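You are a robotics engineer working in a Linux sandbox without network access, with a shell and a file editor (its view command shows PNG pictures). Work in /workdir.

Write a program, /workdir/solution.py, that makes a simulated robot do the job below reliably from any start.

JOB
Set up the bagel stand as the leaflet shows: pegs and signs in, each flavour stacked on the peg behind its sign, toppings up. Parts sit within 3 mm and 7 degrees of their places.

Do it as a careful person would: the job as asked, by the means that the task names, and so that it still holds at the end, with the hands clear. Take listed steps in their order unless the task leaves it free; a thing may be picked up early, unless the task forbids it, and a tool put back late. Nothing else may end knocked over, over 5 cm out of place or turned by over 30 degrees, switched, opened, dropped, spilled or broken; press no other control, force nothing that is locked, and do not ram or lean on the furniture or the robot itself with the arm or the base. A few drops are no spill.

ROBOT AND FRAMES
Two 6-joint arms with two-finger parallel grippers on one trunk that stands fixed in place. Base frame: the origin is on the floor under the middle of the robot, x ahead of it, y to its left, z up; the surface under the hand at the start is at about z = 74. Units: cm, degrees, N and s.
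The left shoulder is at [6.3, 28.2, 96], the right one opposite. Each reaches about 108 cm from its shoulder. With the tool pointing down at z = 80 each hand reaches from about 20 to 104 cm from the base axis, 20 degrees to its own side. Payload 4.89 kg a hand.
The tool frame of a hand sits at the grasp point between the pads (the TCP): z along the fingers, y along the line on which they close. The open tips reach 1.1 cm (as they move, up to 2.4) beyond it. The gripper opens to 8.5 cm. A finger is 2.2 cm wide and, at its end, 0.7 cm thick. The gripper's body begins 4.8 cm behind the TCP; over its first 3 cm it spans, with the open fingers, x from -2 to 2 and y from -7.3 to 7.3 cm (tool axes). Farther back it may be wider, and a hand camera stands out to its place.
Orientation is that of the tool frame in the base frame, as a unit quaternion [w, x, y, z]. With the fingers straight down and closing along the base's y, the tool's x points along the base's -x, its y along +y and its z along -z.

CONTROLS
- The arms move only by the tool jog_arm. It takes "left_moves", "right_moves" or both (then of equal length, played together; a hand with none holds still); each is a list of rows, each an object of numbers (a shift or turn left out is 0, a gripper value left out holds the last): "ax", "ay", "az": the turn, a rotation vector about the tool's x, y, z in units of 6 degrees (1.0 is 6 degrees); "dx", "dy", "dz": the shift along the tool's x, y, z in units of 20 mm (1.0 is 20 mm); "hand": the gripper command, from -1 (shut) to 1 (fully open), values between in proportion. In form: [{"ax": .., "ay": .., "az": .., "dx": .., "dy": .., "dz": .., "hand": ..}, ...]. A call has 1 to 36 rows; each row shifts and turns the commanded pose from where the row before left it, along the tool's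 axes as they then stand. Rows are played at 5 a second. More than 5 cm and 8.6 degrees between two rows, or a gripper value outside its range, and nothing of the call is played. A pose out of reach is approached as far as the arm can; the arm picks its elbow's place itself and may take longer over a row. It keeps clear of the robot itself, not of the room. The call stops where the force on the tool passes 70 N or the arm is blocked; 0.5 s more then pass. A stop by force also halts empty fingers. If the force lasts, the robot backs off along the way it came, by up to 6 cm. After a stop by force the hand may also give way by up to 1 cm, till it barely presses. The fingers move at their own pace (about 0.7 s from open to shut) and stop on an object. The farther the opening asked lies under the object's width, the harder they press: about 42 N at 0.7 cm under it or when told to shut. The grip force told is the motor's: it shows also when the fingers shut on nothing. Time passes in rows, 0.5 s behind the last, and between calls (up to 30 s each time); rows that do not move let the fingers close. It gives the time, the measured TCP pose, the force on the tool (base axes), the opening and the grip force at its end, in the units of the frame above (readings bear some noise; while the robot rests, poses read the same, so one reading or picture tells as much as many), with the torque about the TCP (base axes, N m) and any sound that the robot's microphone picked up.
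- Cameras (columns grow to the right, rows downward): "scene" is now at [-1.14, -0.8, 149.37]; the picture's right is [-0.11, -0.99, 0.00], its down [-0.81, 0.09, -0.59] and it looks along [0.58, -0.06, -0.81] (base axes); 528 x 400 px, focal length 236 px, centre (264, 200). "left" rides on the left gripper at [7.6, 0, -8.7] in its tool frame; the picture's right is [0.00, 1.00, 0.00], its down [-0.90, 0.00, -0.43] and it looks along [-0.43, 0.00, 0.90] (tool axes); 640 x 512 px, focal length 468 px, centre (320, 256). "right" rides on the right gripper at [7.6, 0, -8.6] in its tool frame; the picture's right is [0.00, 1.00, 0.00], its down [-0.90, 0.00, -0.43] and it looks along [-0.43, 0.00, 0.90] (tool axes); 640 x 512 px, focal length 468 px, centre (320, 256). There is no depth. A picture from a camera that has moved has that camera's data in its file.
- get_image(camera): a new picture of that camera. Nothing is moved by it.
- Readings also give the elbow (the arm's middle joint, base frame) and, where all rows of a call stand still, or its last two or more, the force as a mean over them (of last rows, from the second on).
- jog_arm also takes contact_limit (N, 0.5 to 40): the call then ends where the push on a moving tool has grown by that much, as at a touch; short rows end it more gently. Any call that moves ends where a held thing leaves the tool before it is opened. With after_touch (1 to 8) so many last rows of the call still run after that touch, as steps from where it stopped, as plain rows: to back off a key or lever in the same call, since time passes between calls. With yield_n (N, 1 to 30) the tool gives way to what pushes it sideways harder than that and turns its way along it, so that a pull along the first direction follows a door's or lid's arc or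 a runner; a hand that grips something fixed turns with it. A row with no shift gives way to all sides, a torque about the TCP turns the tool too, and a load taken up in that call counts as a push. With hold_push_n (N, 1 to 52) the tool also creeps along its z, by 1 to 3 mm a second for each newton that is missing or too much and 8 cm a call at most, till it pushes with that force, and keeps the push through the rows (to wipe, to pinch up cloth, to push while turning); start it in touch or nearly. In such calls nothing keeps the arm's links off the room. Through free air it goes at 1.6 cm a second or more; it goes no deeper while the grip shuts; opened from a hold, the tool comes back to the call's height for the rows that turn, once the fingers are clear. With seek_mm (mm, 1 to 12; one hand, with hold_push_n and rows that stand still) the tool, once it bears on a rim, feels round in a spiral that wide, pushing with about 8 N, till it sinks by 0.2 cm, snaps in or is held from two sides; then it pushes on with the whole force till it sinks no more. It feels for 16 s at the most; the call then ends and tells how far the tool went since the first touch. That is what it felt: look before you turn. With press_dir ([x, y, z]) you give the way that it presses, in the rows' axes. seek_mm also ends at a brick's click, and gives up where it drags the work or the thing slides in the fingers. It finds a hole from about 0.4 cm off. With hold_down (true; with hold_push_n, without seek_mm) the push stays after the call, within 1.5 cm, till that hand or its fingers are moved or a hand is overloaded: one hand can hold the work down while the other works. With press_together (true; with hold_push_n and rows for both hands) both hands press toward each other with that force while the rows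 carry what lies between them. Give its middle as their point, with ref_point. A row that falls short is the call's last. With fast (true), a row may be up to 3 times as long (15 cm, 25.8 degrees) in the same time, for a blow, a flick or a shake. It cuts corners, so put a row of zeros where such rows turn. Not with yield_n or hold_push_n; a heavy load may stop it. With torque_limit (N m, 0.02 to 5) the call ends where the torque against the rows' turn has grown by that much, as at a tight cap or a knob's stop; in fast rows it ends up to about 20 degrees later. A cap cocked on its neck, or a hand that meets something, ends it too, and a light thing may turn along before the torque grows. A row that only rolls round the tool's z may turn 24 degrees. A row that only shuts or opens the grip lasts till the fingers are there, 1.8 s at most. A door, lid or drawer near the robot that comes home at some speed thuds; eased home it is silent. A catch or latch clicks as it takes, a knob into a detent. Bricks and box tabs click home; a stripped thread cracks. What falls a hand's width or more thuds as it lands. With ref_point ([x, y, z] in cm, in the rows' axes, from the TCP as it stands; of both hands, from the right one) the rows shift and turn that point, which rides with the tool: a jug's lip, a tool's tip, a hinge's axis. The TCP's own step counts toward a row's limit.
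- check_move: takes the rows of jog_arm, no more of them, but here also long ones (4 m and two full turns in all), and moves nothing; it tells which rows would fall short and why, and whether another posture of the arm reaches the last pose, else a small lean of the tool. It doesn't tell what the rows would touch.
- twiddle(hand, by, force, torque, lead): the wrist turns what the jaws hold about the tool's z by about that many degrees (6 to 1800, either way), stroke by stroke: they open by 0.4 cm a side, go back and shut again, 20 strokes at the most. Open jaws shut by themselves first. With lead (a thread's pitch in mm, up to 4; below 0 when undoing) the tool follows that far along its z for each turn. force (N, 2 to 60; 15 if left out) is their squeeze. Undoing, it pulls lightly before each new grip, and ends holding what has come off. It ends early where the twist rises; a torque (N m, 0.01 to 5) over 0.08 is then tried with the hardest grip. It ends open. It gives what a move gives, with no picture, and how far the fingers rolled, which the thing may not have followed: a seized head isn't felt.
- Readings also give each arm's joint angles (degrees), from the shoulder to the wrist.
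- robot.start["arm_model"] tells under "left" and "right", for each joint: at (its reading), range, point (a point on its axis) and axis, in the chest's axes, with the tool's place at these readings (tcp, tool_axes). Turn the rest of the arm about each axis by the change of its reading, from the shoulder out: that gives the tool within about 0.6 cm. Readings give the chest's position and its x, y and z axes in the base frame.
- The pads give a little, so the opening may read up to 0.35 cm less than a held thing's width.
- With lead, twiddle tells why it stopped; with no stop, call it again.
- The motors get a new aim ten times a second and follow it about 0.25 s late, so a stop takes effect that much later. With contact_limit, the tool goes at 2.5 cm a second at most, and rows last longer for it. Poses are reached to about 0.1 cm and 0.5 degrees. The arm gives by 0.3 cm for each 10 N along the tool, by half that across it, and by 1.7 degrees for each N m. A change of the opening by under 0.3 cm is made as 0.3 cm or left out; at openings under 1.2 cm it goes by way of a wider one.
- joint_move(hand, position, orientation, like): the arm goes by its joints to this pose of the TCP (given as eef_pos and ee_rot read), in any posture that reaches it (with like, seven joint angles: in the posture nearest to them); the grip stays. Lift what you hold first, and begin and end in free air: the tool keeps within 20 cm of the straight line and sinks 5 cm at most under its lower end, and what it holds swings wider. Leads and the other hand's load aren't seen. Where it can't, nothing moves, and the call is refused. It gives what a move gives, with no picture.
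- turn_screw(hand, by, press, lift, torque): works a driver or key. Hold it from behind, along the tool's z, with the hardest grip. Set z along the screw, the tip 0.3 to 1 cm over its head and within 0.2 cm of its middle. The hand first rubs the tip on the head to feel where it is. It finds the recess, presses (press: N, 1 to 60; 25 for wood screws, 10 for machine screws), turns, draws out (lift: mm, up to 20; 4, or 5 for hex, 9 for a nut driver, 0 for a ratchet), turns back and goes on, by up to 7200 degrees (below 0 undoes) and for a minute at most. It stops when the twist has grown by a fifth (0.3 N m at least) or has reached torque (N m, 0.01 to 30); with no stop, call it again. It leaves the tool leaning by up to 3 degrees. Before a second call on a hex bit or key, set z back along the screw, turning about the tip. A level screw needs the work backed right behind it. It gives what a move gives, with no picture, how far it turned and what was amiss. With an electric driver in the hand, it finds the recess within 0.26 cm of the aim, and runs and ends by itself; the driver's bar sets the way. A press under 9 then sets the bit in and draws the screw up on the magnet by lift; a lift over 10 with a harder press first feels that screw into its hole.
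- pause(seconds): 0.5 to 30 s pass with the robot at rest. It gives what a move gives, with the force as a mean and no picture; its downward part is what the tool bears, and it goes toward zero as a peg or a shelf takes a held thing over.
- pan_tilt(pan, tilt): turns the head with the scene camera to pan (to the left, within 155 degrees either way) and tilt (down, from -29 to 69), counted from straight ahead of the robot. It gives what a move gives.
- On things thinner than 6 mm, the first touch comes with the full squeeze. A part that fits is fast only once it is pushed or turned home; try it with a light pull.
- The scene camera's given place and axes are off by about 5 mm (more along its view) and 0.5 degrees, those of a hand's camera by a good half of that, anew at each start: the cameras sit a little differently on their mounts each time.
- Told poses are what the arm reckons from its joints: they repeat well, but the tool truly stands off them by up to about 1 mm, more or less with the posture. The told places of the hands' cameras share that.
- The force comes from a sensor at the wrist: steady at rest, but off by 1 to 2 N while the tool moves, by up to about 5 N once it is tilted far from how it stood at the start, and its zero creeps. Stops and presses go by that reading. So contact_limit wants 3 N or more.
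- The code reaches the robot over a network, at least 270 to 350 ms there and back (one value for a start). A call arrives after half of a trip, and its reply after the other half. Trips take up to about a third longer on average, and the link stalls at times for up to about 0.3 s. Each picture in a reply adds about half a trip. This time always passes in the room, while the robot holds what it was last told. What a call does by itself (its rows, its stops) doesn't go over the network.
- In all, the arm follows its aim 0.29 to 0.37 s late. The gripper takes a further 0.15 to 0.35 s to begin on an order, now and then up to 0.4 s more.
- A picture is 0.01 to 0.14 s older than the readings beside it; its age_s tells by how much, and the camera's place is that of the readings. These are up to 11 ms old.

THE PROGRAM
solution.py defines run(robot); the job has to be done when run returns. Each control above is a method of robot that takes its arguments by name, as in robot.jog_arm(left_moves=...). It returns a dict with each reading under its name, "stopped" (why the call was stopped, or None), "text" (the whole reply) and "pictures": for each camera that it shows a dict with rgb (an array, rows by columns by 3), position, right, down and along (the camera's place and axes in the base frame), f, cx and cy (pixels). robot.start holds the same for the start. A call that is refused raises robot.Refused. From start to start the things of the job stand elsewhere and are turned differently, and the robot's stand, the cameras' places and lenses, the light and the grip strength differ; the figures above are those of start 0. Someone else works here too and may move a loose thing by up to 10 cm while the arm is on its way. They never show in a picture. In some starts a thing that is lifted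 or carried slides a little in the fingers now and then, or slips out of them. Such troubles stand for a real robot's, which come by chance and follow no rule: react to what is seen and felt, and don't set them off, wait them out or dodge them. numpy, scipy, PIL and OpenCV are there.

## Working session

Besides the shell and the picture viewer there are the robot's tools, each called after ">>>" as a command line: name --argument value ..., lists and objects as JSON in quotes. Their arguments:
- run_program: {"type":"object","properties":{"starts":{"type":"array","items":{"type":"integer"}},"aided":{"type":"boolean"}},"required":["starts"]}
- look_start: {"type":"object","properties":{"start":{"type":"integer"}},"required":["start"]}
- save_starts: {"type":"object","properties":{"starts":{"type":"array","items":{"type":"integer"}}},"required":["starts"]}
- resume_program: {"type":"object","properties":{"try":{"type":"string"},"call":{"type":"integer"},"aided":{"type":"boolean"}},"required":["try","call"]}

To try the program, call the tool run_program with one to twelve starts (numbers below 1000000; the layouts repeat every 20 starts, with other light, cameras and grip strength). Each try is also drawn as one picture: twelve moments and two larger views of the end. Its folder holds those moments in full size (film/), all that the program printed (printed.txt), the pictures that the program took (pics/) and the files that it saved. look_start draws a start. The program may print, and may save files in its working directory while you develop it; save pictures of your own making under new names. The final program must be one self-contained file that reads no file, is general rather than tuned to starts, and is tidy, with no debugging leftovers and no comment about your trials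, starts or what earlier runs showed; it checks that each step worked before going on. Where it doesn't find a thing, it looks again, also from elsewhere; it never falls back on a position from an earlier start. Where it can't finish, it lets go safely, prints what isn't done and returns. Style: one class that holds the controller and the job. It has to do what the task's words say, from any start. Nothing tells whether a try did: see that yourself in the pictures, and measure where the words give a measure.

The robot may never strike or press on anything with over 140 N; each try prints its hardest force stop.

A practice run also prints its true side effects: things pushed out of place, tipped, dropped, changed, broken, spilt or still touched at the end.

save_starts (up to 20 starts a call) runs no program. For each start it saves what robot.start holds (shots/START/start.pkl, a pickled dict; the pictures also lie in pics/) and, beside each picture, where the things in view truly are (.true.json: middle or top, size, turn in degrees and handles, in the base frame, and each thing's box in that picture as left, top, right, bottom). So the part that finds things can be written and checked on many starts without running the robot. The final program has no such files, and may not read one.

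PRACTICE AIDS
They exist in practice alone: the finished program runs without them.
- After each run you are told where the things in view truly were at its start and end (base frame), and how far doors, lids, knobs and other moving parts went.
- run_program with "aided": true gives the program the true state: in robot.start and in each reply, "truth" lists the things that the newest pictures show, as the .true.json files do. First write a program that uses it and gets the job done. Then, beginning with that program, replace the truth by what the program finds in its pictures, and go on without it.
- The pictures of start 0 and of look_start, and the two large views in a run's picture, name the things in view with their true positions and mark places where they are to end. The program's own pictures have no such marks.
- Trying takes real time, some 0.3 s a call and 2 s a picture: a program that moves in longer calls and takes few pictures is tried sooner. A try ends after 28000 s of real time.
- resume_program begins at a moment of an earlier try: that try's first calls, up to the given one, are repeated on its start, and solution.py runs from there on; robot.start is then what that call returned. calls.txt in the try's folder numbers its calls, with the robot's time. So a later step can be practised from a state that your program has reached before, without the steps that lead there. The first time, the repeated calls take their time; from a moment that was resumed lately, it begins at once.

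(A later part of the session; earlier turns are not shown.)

```bash
cd /workdir; cat src/a_head.py src/b_motion.py
```

```text
"""Sets up the bagel stand: pegs first, then the three stacks, then the signs.

Lengths are in cm and angles in degrees. A pose is a pair (position, rotation matrix).
"""
import itertools
from types import SimpleNamespace as Record

import cv2
import numpy as np
from scipy.ndimage import gaussian_filter1d
from scipy.spatial.transform import Rotation

X, Y, Z = np.eye(3)
DOWN = np.diag([-1.0, 1.0, -1.0])
SIDES = {'left': 1, 'right': -1}
TABLE = 74.0

# Form, size, colour and spread of the colour of every kind of thing. A colour is (warmth, pinkness,
# lightness): OPPONENT applied to the logarithms of red, green and blue, with the marble as white.
OPPONENT = np.array([[1, 0, -1], [1 / 2, -1, 1 / 2], [1 / 3, 1 / 3, 1 / 3]], np.float32)
GREY, HUED, GLOSSY = (0.1, 0.045, 0.25), (0.1, 0.045, 0.45), (0.15, 0.028, 0.45)
KINDS = {
    'base': ('box', (26.0, 11.6, 2.6), (0.0, 0.0, 5.1), GREY),
    'rack': ('box', (25.2, 7.4, 1.8), (0.68, -0.05, 4.7), HUED),
    'tray': ('tray', (26.0, 17.0, 1.2), (-0.12, 0.0, 4.55), GREY),
    'leaflet': ('sheet', (40.0, 0.4, 4.0), (0.1, -0.03, 5.0), GREY),
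    'long peg': ('peg', (1.2, 1.2, 11.2), (0.58, -0.06, 4.75), HUED),
    'short peg': ('peg', (1.2, 1.2, 9.2), (0.58, -0.06, 4.75), HUED),
    'flax bagel': ('bagel', (5.6, 5.6, 2.0), (0.52, -0.005, 4.5), HUED),
    'sesame bagel': ('bagel', (5.6, 5.6, 2.0), (0.67, -0.1, 5.05), HUED),
    'beetroot bagel': ('bagel', (5.6, 5.6, 2.0), (0.5, 0.25, 4.85), HUED),
    'flax sign': ('sign', (5.6, 0.4, 4.6), (0.5, 0.05, 4.2), GLOSSY),
    'sesame sign': ('sign', (5.6, 0.4, 4.6), (0.72, -0.17, 4.9), HUED),
    'beetroot sign': ('sign', (5.6, 0.4, 4.6), (0.54, 0.41, 4.55), HUED),
}

# The base's frame has its origin in the middle of the slab and its slots toward -y.
PITCH, SOCKET_Y, SLOT_Y, BASE_TOP, HOLE_DEPTH = 8.8, 2.0, -4.4, 1.3, 1.6
RACK_PITCH, RACK_PEG_Y, RACK_SIGN_Y, RACK_FLOOR = 9.0, 2.1, -2.3, -0.3
TRAY_RIM, TRAY_FLOOR = 0.45, -0.2

# The leaflet is found by its lower edge; a leaning box round and behind it is kept clear of.
LEAFLET_LEAN, LEAFLET_ROOM, LEAFLET_MIDDLE = 13, (46.0, 30.0, 42.0), (0.0, 14.0, 10.0)

# How each form of part is taken: extra opening of the fingers, how far the gripped point lies
# from their tips, the gap they keep to the surface, the stand-off of the last look, and the
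# step in which leans of the hand are tried.
HANDLING = {
    'peg': Record(spare=1.8, depth=2.6, gap=0.0, standoff=5.3, pitch=15),
    'bagel': Record(spare=1.0, depth=0.75, gap=0.25, standoff=2.8, pitch=12),
    'sign': Record(spare=1.1, depth=1.3, gap=0.0, standoff=3.3, pitch=7.5),
}

# The leaflet: from left to right, each peg with its flavour and the number of bagels.
COLUMNS = (('short peg', 'flax', 3), ('long peg', 'sesame', 4), ('short peg', 'beetroot', 3))
BAGELS = sum(count for _, _, count in COLUMNS)
FIXTURES = 5  # the base, the rack, two trays and the leaflet


class BagelStand:
    """Controls the robot and does the job."""

    def __init__(self, robot):
        self.robot = robot
        self.reply = robot.start
        self.troubles = RuntimeError, ValueError, robot.Refused
        self.random = np.random.default_rng(0)
        self.contours = {kind: self.contour(*KINDS[kind][:2]) for kind in KINDS}
        self.marks, self.stacked = self.contour('marks', None), self.contour('stacked', None)
        self.arms = {hand: Record(offset=np.zeros(3), camera_shift=np.zeros(3), camera_turn=np.eye(3),
                                  white=np.zeros(3), parked=False, load=None) for hand in SIDES}
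        for hand, arm in self.arms.items():
            arm.aim = self.pose(hand)
        self.things = []
        self.picks = []
        self.misses = 0
        self.base = None

    # ------------------------------------------------------------------ geometry

    @staticmethod
    def turn(vector):
        """Rotation matrix of a rotation vector in degrees."""
        return Rotation.from_rotvec(vector, degrees=True).as_matrix()

    @staticmethod
    def angles(matrix):
        """Rotation vector, in degrees, of a rotation matrix."""
        return Rotation.from_matrix(matrix).as_rotvec(degrees=True)

    @staticmethod
    def chain(first, second):
        """The pose `second`, given in the frame `first`, in the frame that `first` is given in."""
        return first[0] + first[1] @ second[0], first[1] @ second[1]

    @staticmethod
    def invert(pose):
        return -pose[1].T @ pose[0], pose[1].T

    @staticmethod
    def thing(kind, pose):
        form, size = KINDS[kind][:2]
        return Record(kind=kind, form=form, size=np.array(size), pose=pose, support=None, placed=False)

    def tool(self, yaw, pitch=0.0):
        """Orientation of a hand that points down, turned by yaw and then pitched."""
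        return self.turn(yaw * Z) @ self.turn(pitch * Y) @ DOWN

    def pose(self, hand):
        w, x, y, z = self.reply[hand + '_ee_rot']
        position = np.array(self.reply[hand + '_eef_pos']) + self.arms[hand].offset
        return position, Rotation.from_quat([x, y, z, w]).as_matrix()

    @staticmethod
    def tip(opening):
        """How far the finger tips reach beyond the TCP."""
        return np.interp(opening, [0.0, 4.0, 5.3, 6.6, 8.5], [2.4, 2.2, 2.0, 1.7, 1.1])

    @staticmethod
    def bearing(hand, position):
        """Direction from an arm's shoulder to a place; the wrist's range is centred on it."""
        return np.degrees(np.arctan2(position[1] - 28.2 * SIDES[hand], position[0] - 6.3))

    @staticmethod
    def distance(thing, points):
        """Signed distance of points from a thing's surface."""
        local = (points - thing.pose[0]) @ thing.pose[1]
        outside = np.abs(local) - thing.size / 2
        rounding = thing.size[2] / 2 if thing.form == 'bagel' else 0.0
        if thing.form in ('peg', 'bagel'):
            radial = np.hypot(local[..., 0], local[..., 1]) - thing.size[0] / 2
            outside = np.stack([radial, outside[..., 2]], -1) + rounding
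        gap = np.linalg.norm(np.maximum(outside, 0), axis=-1) + np.minimum(outside.max(-1), 0) - rounding
        if thing.form == 'tray':
            gap = np.maximum(gap, np.minimum(-outside[..., :2].max(-1) - TRAY_RIM, local[..., 2] - TRAY_FLOOR))
        return gap

    @staticmethod
    def extent(part, direction):
        """How far a part reaches from its middle in a direction, given in its own frame."""
        shares, half = np.abs(direction), part.size / 2
        if part.form == 'bagel':
            return (half[0] - half[2]) * np.hypot(*shares[:2]) + half[2]
        if part.form == 'peg':
            return half[0] * np.hypot(*shares[:2]) + half[2] * shares[2]
        return shares @ half

    def floor(self, position):
        """Height of the table, tray, rack or base under a place."""
        for thing in self.things:
            if thing.form in ('box', 'tray'):
                if np.all(np.abs((position - thing.pose[0]) @ thing.pose[1])[:2] < thing.size[:2] / 2):
                    return thing.pose[0][2] + (TRAY_FLOOR if thing.form == 'tray' else thing.size[2] / 2)
        return TABLE

    def vacant(self, kind, positions):
        """Whether a part could have its middle at each of some places."""
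        room = positions[..., 2] - TABLE
        for thing in self.things:
            if thing.form == 'box':
                room = np.minimum(room, self.distance(thing, positions))
            elif thing.form == 'sheet':
                room = np.minimum(room, self.distance(thing, positions) + 2)
        return room > min(KINDS[kind][1]) / 2 - 0.25

    def rests(self, part):
        """Whether a part in its pose touches something that could bear it."""
        points, _, _, tube, _ = self.contours[part.kind]
        points = part.pose[0] + points @ part.pose[1].T
        height = part.pose[0][2] - self.extent(part, part.pose[1][2]) - TABLE
        gaps = [(self.distance(thing, points) - tube).min() for thing in self.others(part)]
        return height > -0.45 and min(height, *gaps) < 0.45

    def others(self, thing):
        return [other for other in self.things if other is not thing]

    def parts(self, but=None):
        return [other for other in self.others(but) if other.form in HANDLING]

    def loose(self, kind):
        return [thing for thing in self.things if thing.kind == kind and not thing.placed]

    def shift(self, fixture, pose):
        """Gives a thing a new pose, along with what is seated in it."""
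        change = self.chain(pose, self.invert(fixture.pose))
        fixture.pose = pose
        for thing in self.things:
            if thing.support is fixture:
                thing.pose = self.chain(change, thing.pose)

    # ------------------------------------------------------------------ moving

    def split(self, hand, pose):
        """A tool pose as position, lean and yaw: numbers that can be interpolated."""
        position, rotation = pose
        axis = np.cross(-Z, rotation[:, 2])
        lean = axis / (np.linalg.norm(axis) + 1e-9) * np.degrees(np.arctan2(np.linalg.norm(axis), -rotation[2, 2]))
        middle = self.bearing(hand, position)
        yaw = self.angles(self.turn(-middle * Z) @ self.turn(-lean) @ rotation @ DOWN)[2]
        return np.r_[position, lean, middle + yaw]

    def join(self, values):
        """The pose that some split values stand for."""
        return values[..., :3], self.turn(values[..., 3:6]) @ self.turn(values[..., 6:] * Z) @ DOWN

    @staticmethod
    def between(first, last, step, angle):
        """Split poses in even steps from after the first to the last."""
        change = last - first
        count = int(np.ceil(max(np.linalg.norm(change[:3]) / step, np.linalg.norm(change[3:]) / angle, 1)))
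        return first + np.linspace(1 / count, 1, count)[:, None] * change

    def rows(self, hand, way, step, angle, rests):
        """Rows that lead from the hand's aim through the poses of `way`."""
        rows, now = [], self.arms[hand].aim
        for pose in way:
            first, last = self.split(hand, now), self.split(hand, pose)
            if rows and np.abs(last - first).max() < 0.02:
                continue
            rows += [{'dx': 0.0} for _ in range(rests if rows else 0)]
            for following in zip(*self.join(self.between(first, last, step, angle))):
                shift, turn = self.chain(self.invert(now), following)
                rows.append(dict(zip(('dx', 'dy', 'dz', 'ax', 'ay', 'az'),
                                     np.r_[shift / 2, self.angles(turn) / 6].tolist())))
                now = following
        return rows

    def jog(self, hand, rows, **options):
        """Plays rows and keeps track of the hand's load; tells why it was stopped, if it was."""
        arm = self.arms[hand]
        self.reply = self.robot.jog_arm(**{hand + '_moves': rows}, **options)
        if arm.load:
            arm.load.pose = self.chain(self.pose(hand), arm.load.hold)
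        if self.reply['stopped']:
            arm.aim = self.pose(hand)
        return self.reply['stopped']

    def move(self, hand, *way, step=4.0, opening=None, **options):
        """Moves through the given poses; tells why it was stopped, if it was."""
        rows = self.rows(hand, way, step, 7.5, 2)
        if opening is not None:
            rows[0]['hand'] = opening / 4.25 - 1
        self.arms[hand].parked = False
        for first in range(0, len(rows), 36):
            if self.jog(hand, rows[first:first + 36], **options):
                return self.reply['stopped']
        # Rows count from the commanded pose, which is not told: keep an estimate of it.
        share = 1.0 if np.any(np.greater(self.miss(hand, way[-1]), (0.25, 1.2))) else 0.45
        self.arms[hand].aim = self.join(share * self.split(hand, self.pose(hand))
                                        + (1 - share) * self.split(hand, way[-1]))
        return None

    def miss(self, hand, pose):
        """By what length and angle the hand is off a pose."""
        shift, turn = self.chain(self.invert(self.pose(hand)), pose)
        return np.linalg.norm(shift), np.linalg.norm(self.angles(turn))

    def settle(self, hand, pose, step=2.0):
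        """Brings the hand to a pose in free air, closely."""
        for _ in range(3):
            shift, turn = self.miss(hand, pose)
            if shift < 0.1 and turn < 0.7:
                return
            self.move(hand, pose, step=step)
        if np.any(np.greater(self.miss(hand, pose), (0.4, 2.0))):
            raise RuntimeError('the %s hand did not get to its place' % hand)

    def grip(self, hand, opening):
        """Sets the fingers' opening and waits for them."""
        rows = [{'hand': opening / 4.25 - 1} for _ in range(5)]
        if self.jog(hand, rows):
            self.jog(hand, rows)

    def squeeze(self, hand):
        """The force with which the fingers press; a light one is the mean of three readings."""
        forces = [self.reply[hand + '_finger_force']]
        while len(forces) < 3 and forces[0] < 1.6:
            self.reply = self.robot.pause(seconds=0.5)
            forces.append(self.reply[hand + '_finger_force'])
        return np.mean(forces)

    def holding(self, hand):
        """Whether a hand has its load. A bagel is held so lightly that it may take a look to tell."""
        load = self.arms[hand].load
        if self.reply[hand + '_finger_force'] > 0.35 or self.squeeze(hand) > 0.25:
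            return self.reply[hand + '_grip_width'] > 0.5
        return load.form == 'bagel' and self.match(load, [self.look(hand)], (0.25, 0.25, 0.25, 0, 0, 0))[0] > 0.6

    @staticmethod
    def backed(pose, length):
        """A tool pose drawn back along the fingers."""
        return pose[0] - length * pose[1][:, 2], pose[1]

    @staticmethod
    def raised(pose, height):
        return pose[0] + height * Z, pose[1]

    def body(self, opening, load=None):
        """Balls (x, y, z, radius) in the tool frame that fill the hand and what it carries."""
        tip, half = self.tip(opening), opening / 2
        balls = [(0, 0, -6.8, 2), (0, 0, -11, 4), (0, 0, -16, 4.5), (0, 0, -23, 6.5), (5, 0, -10.5, 2.3)]
        for side in (-1, 1):
            balls += [(x, side * (half + y), tip, 0) for x in (-1.1, 0, 1.1) for y in (0, 0.7)]
            balls += [(x, side * (half + radius), tip - back, radius) for x in (-0.6, 0.6)
                      for back, radius in ((0.7, 0.45), (1.5, 0.6), (2.5, 0.75), (3.6, 0.85))]
            balls += [(0, side * (half + 1), tip - 5.2, 1.8), (0, side * (2.8 + 0.3 * opening), -6.4, 2),
                      (0, side * 2.2, -6.8, 2), (7.6, side * 1.8, -9.4, 2.4)]
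        if load is None:
            return np.array(balls)
        points, _, _, tube, _ = self.contours[load.kind]
        return np.vstack([balls, np.c_[load.hold[0] + points @ load.hold[1].T, tube]])

    def overhang(self, rotation, opening):
        """How far the hand reaches below its TCP when it is turned so."""
        balls = self.body(opening)
        return (balls[:, 3] - balls[:, :3] @ rotation[2]).max()

    @staticmethod
    def wrist(hand, poses):
        """For tool poses: three points from the wrist to the forearm's end, how far the arm is
        stretched and how far the last joint is rolled."""
        positions, rotations = poses
        pivot = np.array([6.0, 42.0 * SIDES[hand], 96.0])
        hub = positions - 24.2 * rotations[..., 2] - pivot
        aside = np.arcsin(np.minimum(13.4 / np.hypot(hub[:, 0], hub[:, 1]), 1))
        heading = np.arctan2(hub[:, 1], hub[:, 0]) + SIDES[hand] * aside
        across = np.c_[-np.sin(heading), np.cos(heading), 0 * heading]
        link = np.cross(rotations[..., 2], across)
        link /= np.linalg.norm(link, axis=1, keepdims=True)
        joint = hub - 10 * link
        stretch = np.sqrt(np.maximum((joint ** 2).sum(1) - 13.4 ** 2, 0))
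        roll = np.degrees(np.arccos(np.clip(-(link * rotations[..., 0]).sum(1), -1, 1)))
        return (pivot + joint)[:, None] + SIDES[hand] * across[:, None] * [[0], [6.5], [13]], stretch, roll

    def clearance(self, hand, poses, balls, things):
        """Least gap between the hand and the table or the things, for each of the tool poses."""
        centres = poses[0][:, None] + balls[:, :3] @ poses[1].swapaxes(1, 2)
        centres = np.concatenate([centres, self.wrist(hand, poses)[0]], 1)
        gap = centres[..., 2] - TABLE
        for thing in things:
            gap = np.minimum(gap, self.distance(thing, centres))
        return (gap - np.r_[balls[:, 3], 7.5, 6.5, 7.5]).min(1)

    def route(self, hand, goal, balls, corners):
        """A way to a pose over the given corners, each leg as low as it is clear."""
        first, last = self.split(hand, self.arms[hand].aim), self.split(hand, goal)
        places = np.array([first[:2], *corners, last[:2]])
        lengths = np.cumsum(np.r_[0, np.linalg.norm(np.diff(places, axis=0), axis=1) + 1e-3])
        stops = first + (lengths / lengths[-1])[:, None] * (last - first)
        stops[:, :2], stops[1:-1, 2] = places, min(first[2], last[2])
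        way = []
        for ends in zip(stops, stops[1:]):
            ends = np.array(ends)
            for height in np.arange(ends[:, 2].min(), 125):
                ends[:, 2] = np.maximum(ends[:, 2], height)
                leg = np.vstack([ends[:1], self.between(*ends, 1.2, 6.0)])
                if self.clearance(hand, self.join(leg), balls, self.things).min() > 1.2:
                    break
            way += [self.join(end) for end in ends]
        return way + [goal]

    def travel(self, hand, goal, opening=None, corners=()):
        """Takes the hand, with what it carries, over everything to a pose."""
        arm = self.arms[hand]
        widest = max(self.reply[hand + '_grip_width'], opening or 0)
        for _ in range(3):
            way = self.route(hand, goal, self.body(widest, arm.load), corners)
            stopped = self.move(hand, *way, opening=opening)
            if arm.load and not self.holding(hand):
                raise RuntimeError('the %s slipped out' % arm.load.kind)
            if not stopped:
                return
            corners = ()
            self.move(hand, self.raised(self.pose(hand), 2))
        raise RuntimeError('the %s arm was stopped: %s' % (hand, stopped))

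    def reachable(self, hand, way):
        """Whether the robot says that a hand can go through some poses."""
        try:
            reply = self.robot.check_move(**{hand + '_moves': self.rows(hand, way, 30.0, 40.0, 0)})
        except self.robot.Refused:
            return False
        return 'fall short' not in reply['text']

    def park(self, hand):
        """Takes a hand to its own side, high above the table."""
        if not self.arms[hand].parked:
            self.travel(hand, (np.array([42.0, 50.0 * SIDES[hand], 106.0]), DOWN), opening=8.5)
            self.arms[hand].parked = True

    def use(self, hand):
        """Gets the other arm out of this one's way."""
        self.park('right' if hand == 'left' else 'left')

    def hand_for(self, position):
        """The hand that is best placed to look at a spot; near the middle, the one at work."""
        bias = sum(SIDES[hand] for hand, arm in self.arms.items() if not arm.parked)
        margin = 12 if position[0] < 65 else 2
        return 'left' if position[1] + margin * bias > 0 else 'right'
```

```bash
cd /workdir; cat src/f_job.py
```

```text
    # ------------------------------------------------------------------ handling

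    def approach(self, plan):
        """Brings the open fingers round a part, looking on the way; false if it has been moved."""
        hand, part = plan.hand, plan.part
        standoff, planned = HANDLING[part.form].standoff, part.pose[0]
        for back in (standoff + 6, standoff, 0):
            goal = self.backed(self.chain(part.pose, self.invert(plan.hold)), back)
            if back > standoff:
                self.travel(hand, goal, opening=plan.opening)
            elif back:
                self.move(hand, goal, step=2.0)
            elif self.move(hand, goal, step=0.5, contact_limit=5) and self.miss(hand, goal)[0] > 0.4:
                self.move(hand, self.backed(goal, standoff + 4), step=2.0)
                self.things = self.others(part)
                raise RuntimeError('the fingers met something on their way to the %s' % part.kind)
            view = self.look(hand)
            if self.shown(part, view) < 0.25:
                continue
            upright = abs(part.pose[1][2, 2])
            spin = 2.0 * (part.form == 'sign' or upright < 0.5)
            rating, pose = self.match(part, [view], (0.4, 0.4, 0, 0, 0, spin), least=0.3)
            slack = 1.0 if back else 0.5
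            there = rating > (0.55 if part.form == 'bagel' and upright > 0.9 else 0.3)
            if there:
                part.pose = pose
            if not there or np.linalg.norm(pose[0] - planned) > slack:
                self.move(hand, self.backed(goal, standoff + 6 - back), step=2.0)
                if not there:
                    self.things = self.others(part)
                return False
            planned = pose[0]
            if part.form == 'bagel' and back:
                before = part.pose[1], len(self.things)
                if back > standoff:
                    self.note_bagels(view)
                else:
                    self.find_top(part, [view])
                if part.pose[1] is not before[0] or len(self.things) > before[1]:
                    return False
        return True

    def take(self, plan):
        """Closes the fingers on a part and lifts it clear. On a bagel they close only till they
        touch, a little more if it stayed behind last time; as they cannot make small steps, they
        open again before each try."""
        hand, part = plan.hand, plan.part
        if part.form == 'bagel':
            for opening in np.arange(5.45, 4.75, -0.08):
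                self.grip(hand, opening)
                if self.squeeze(hand) > 0.55 + 0.7 * min(self.misses, 2) or opening < 4.85:
                    break
                self.grip(hand, opening + 0.45)
        else:
            self.grip(hand, 0.0 if part.form == 'peg' else plan.width - 0.55)
        self.things = self.others(part)
        part.hold = self.chain(self.invert(self.pose(hand)), part.pose)
        part.hold[0][1] = plan.hold[0][1]
        part.support = None
        self.arms[hand].load = part
        if self.holding(hand):
            self.move(hand, self.raised(self.arms[hand].aim, 2.6), step=0.8)
        if not self.holding(hand):
            self.misses += 1
            raise RuntimeError('the %s did not come along' % part.kind)
        self.misses = 0

    def check_hold(self, hand, view, disturbed):
        """Measures how far the carried part has slid in the fingers and, if it was disturbed, how
        it has turned."""
        part, tool = self.arms[hand].load, self.pose(hand)
        sideways = tool[1][:, 1] * [1, 1, 0] / np.hypot(*tool[1][:2, 1])
        frame = np.transpose([np.cross(sideways, Z), sideways, Z])
        play, pivot = (0.3, 4.0) if disturbed else (0.06, 0.3)
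        rating, pose = self.match(part, [view], (play, 0.05, 0.6, 0.3, pivot, 0.3), frame, least=0.3)
        if rating > 0.4:
            part.pose, part.hold = pose, self.chain(self.invert(tool), pose)
        elif not self.holding(hand):
            raise RuntimeError('the %s slipped out' % part.kind)

    def insert(self, plan):
        """Carries the part to its seat and lowers it in; false if it would not go in. A peg that
        meets the rim feels for its socket; a sign is tried again a little before and behind."""
        hand, part, seat = plan.hand, plan.part, plan.seat
        mouth = BASE_TOP if seat.peg_top is None else seat.peg_top
        height = mouth + 0.9 + part.size[2] / 2 - seat.position[2]

        def hover(aside=0 * Y):
            position, rotation = self.chain(self.seat_pose(seat, plan.turn), self.invert(part.hold))
            return position + height * Z + aside, rotation

        def gap():
            return part.pose[0][2] - self.seat_pose(seat)[0][2]

        self.travel(hand, hover(), corners=self.detour(part, seat))
        for attempt, offset in enumerate((0, 0.2, -0.2, 0, 0.35, -0.35) if part.form == 'sign' else (0, 0, 0, 0)):
            view = self.look(hand)
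            if not self.check_base(view):
                self.refind_base(hand)
                self.travel(hand, hover())
                view = self.look(hand)
            self.check_hold(hand, view, attempt > 1 and not offset)
            aside = offset * self.base.pose[1][:, 1]
            self.settle(hand, hover(aside))
            position, rotation = self.tool_at(seat, plan.turn, part.hold)
            goal = position + aside, rotation
            if part.form == 'bagel':
                self.move(hand, goal, step=0.5, contact_limit=5)
                if gap() < height - 2.4:
                    if self.miss(hand, goal)[0] > 0.1:
                        self.move(hand, goal, step=0.5, contact_limit=4)
                    return True
            else:
                self.move(hand, self.raised(goal, -0.1), step=0.3, contact_limit=16 if part.form == 'peg' else 10)
                if gap() > 0.8 and (part.form == 'peg' or attempt == 3) and self.holding(hand):
                    down = self.pose(hand)[1].T @ -Z
                    self.jog(hand, [{'dz': 0.0} for _ in range(3)], hold_push_n=8, seek_mm=4, press_dir=down.tolist())
                    self.arms[hand].aim = self.pose(hand)
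                if gap() < 0.8:
                    return True
            self.move(hand, self.raised(self.pose(hand), height - gap()), step=1.0)
            if not self.holding(hand):
                raise RuntimeError('the %s slipped out' % part.kind)
            self.settle(hand, hover())
        return False

    def let_go(self, hand, opening):
        """Opens the fingers and draws the hand back."""
        self.arms[hand].load = None
        self.grip(hand, opening)
        start = self.arms[hand].aim
        self.move(hand, self.backed(start, 2), step=1.0)
        self.move(hand, self.backed(start, 8))

    def lay_down(self, hand, goal=None):
        """Sets the carried part down on the table, at a free spot if no pose is given."""
        part = self.arms[hand].load
        opening = self.reply[hand + '_grip_width'] + HANDLING[part.form].spare
        if goal is None:
            goals = [option[1] for option in self.restings(part, part.hold, self.free_spot(part), opening)]
            goal = goals[self.effort(hand, goals, opening, self.things).argmin()]
        self.travel(hand, self.raised(goal, 2))
        self.move(hand, goal, step=0.5, contact_limit=5)
        self.let_go(hand, opening)

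    def shove(self, part):
        """Pushes a part that the fingers cannot get round to where there is more room."""
        for hand, way in self.shoves(part)[:8]:
            self.use(hand)
            if self.reachable(hand, [self.backed(way[0], 6)] + way):
                self.travel(hand, self.backed(way[0], 6), opening=0.0)
                self.settle(hand, self.backed(way[0], 2.5))
                self.things = self.others(part)
                self.move(hand, *way, step=0.3, contact_limit=6)
                self.move(hand, self.backed(self.pose(hand), 8), step=2.0)
                return
        raise LookupError('the fingers cannot get at it')

    def accept(self, seat, part):
        """Counts a seat as filled if a part sits in it, the right way up."""
        offset, turn = self.chain(self.invert(self.seat_pose(seat)), part.pose)
        upright = abs(turn[2, 2]) if part.form == 'peg' else turn[2, 2]
        if np.hypot(*offset[:2]) < seat.slack and abs(offset[2]) < 0.5 and upright > 0.99:
            part.pose, part.support, part.placed = self.seat_pose(seat), self.base, True
            self.things, seat.part, seat.slack = self.others(part) + [part], part, 0.4
        return seat.part is not None

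    def occupant(self, seat, views):
        """The part that some pictures show in a seat or nearly so, if any."""
        part = self.thing(seat.kind, self.seat_pose(seat))
        part.support = self.base
        play = 0.3 if part.form == 'bagel' else 0.2
        rating, part.pose = self.match(part, views, (play, play, 0.25, 2.0, 2.0, 1.0), least=0.35)
        return part if rating > 0.65 and part.pose[0][2] > self.seat_pose(seat)[0][2] - 0.5 else None

    def front_views(self, hand, position, distance):
        """Pictures of a place on the base from the front, to either side; the side farther from
        the camera comes first."""
        front = self.angles(self.turn((90 - self.bearing(hand, position)) * Z) @ self.base.pose[1])[2]
        now = self.split(hand, self.arms[hand].aim)[6] - self.bearing(hand, position)
        swings = np.clip((front + np.array([-35, 35]) + 180) % 360 - 180, -140, 140)
        for swing in sorted(swings, key=lambda swing: np.cos(np.radians(swing - now))):
            view = self.view(hand, position, distance, swing, 38)
            if not self.check_base(view):
                self.refind_base(hand)
            yield view

    def verify(self, seat, hand=None):
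        """Looks from two places whether there is a part in a seat, beginning where a hand is. One
        that is not well in its place is noted as loose, to be put in anew."""
        position, part = self.seat_pose(seat)[0], None
        views = [self.look(hand)] if hand else []
        for view in self.front_views(hand or self.hand_for(position), position, 26):
            views.append(view)
            if len(views) > 1:
                part = self.occupant(seat, views[-2:]) or part
            if part and self.accept(seat, part):
                return True
        if part:
            seat.slack = min(seat.slack + 0.04, 0.4)
            self.things.insert(0, part)
        return part is not None

    # ------------------------------------------------------------------ the job

    @staticmethod
    def seats():
        """The places on the base, in the leaflet's order. A bagel has much play on its peg, so it
        is held to a closer limit than what sits in a hole."""
        def seat(kind, position, under=None, peg_top=None):
            return Record(kind=kind, position=np.array(position), under=under, peg_top=peg_top, part=None,
                          slack=0.22 if under else 0.4, tries=0)

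        pegs, bagels, signs = [], [], []
        for column, (peg, flavour, count) in enumerate(COLUMNS):
            x, foot, length = (column - 1) * PITCH, BASE_TOP - HOLE_DEPTH, KINDS[peg][1][2]
            pegs.append(seat(peg, (x, SOCKET_Y, foot + length / 2)))
            for layer in range(count):
                bagels.append(seat(flavour + ' bagel', (x, SOCKET_Y, BASE_TOP + 1 + 2 * layer),
                                   (bagels if layer else pegs)[-1], foot + length))
            signs.append(seat(flavour + ' sign', (x, SLOT_Y, foot + 2.3)))
        return pegs + bagels + signs

    def recover(self, seat, part):
        """After a part has been lost: is it in its seat, back in the rack, or elsewhere?"""
        near = part.pose[0]
        at_seat = np.linalg.norm((near - self.seat_pose(seat)[0])[:2]) < 5
        if at_seat and self.verify(seat):
            return
        for rack in self.loose('rack'):
            if part.form != 'bagel' and self.distance(rack, np.r_[near[:2], TABLE + 1]) < 10:
                self.note_fixtures([self.overview(*rack.pose[0][:2])])
                self.note_rack(rack)
                known = sum(thing.kind == part.kind for thing in self.things)
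                if known >= sum(other.kind == part.kind for other in self.seats()):
                    return
        self.search(part.kind, near)
        if at_seat and seat.under and seat.under.kind == seat.kind:
            self.recheck(seat.under)

    def recheck(self, seat):
        """Looks whether a bagel that another may have fallen on still lies well, if it lies free."""
        part = seat.part
        if all(np.linalg.norm((other.pose[0] - part.pose[0])[:2]) > 5.5 for other in self.loose(seat.kind)):
            self.things, seat.part, seat.slack = self.others(part), None, 0.24
            if not self.verify(seat):
                self.accept(seat, part)

    def locate(self, kind):
        """The loose parts of a kind, or just the one that is badly seated; if none is known, it
        looks in the rack and then all over."""
        if not self.loose(kind) and KINDS[kind][0] != 'bagel':
            for rack in self.loose('rack'):
                self.note_rack(rack)
        if not self.loose(kind) and not self.search(kind, None):
            raise LookupError('it was not found')
        return [part for part in self.loose(kind) if part.support is self.base] or self.loose(kind)

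    def attempt(self, seat):
        """One go at filling a seat. It may end with the part only moved to a better place."""
        parts = self.locate(seat.kind)
        if self.accept(seat, parts[0]):
            return
        plan = self.choose(parts, seat)
        part = plan.part if plan else parts[0]
        try:
            if plan is None:
                self.shove(part)
            elif self.approach(plan):
                self.take(plan)
                if plan.seat and self.insert(plan):
                    self.let_go(plan.hand, plan.opening)
                    if self.verify(seat, plan.hand):
                        return
                else:
                    self.lay_down(plan.hand, None if plan.seat else plan.goal)
                    if self.inspect(part.kind, part.pose[0]):
                        return
        except self.troubles as trouble:
            print('%s: %s' % (seat.kind, trouble))
            self.free_hands()
        if all(thing is not part for thing in self.things):
            self.recover(seat, part)

    def free_hands(self):
        """Sets down what a hand still holds, and lifts the hand clear."""
        for hand, arm in self.arms.items():
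            if arm.load and self.holding(hand):
                try:
                    self.lay_down(hand)
                except self.troubles as trouble:
                    print(trouble)
            if arm.load:
                self.let_go(hand, min(8.5, arm.load.size[0] + 1.5))

    def fill(self, seats):
        """Works at the first open seat, again and again, till each is filled or given up."""
        for seat in seats:
            seat.tries = 9
        while ready := [seat for seat in seats if seat.tries and not seat.part and (not seat.under or seat.under.part)]:
            seat = ready[0]
            seat.tries -= 1
            try:
                self.attempt(seat)
            except (LookupError, *self.troubles) as trouble:
                print('%s: %s' % (seat.kind, trouble))
                if isinstance(trouble, LookupError):
                    seat.tries = 0

    def review(self, seats):
        """Looks once more at the signs and at the top of each stack, and forgets what is not there."""
        middle = self.base.pose[0] + 4 * Z
        views = list(self.front_views(self.hand_for(middle), middle, 34))
        for seat in [seat for seat in seats if seat.part and not any(top.under is seat and top.part for top in seats)]:
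            self.things, seat.part = self.others(seat.part), None
            part = self.occupant(seat, views)
            if not (part and self.accept(seat, part)):
                self.verify(seat)

    def work(self):
        """Does the job, takes both hands out of the way and tells what is left undone."""
        seats = self.seats()
        try:
            self.survey()
            for _ in range(2):
                self.fill(seats)
                self.review(seats)
                if all(seat.part for seat in seats):
                    break
        except self.troubles as trouble:
            print(trouble)
        for hand in SIDES:
            try:
                self.free_hands()
                self.park(hand)
            except self.troubles as trouble:
                print(trouble)
        missing = [seat.kind for seat in seats if not seat.part]
        print('Not in place: ' + ', '.join(missing) if missing else 'The bagel stand is set up.')


def run(robot):
    BagelStand(robot).work()
```

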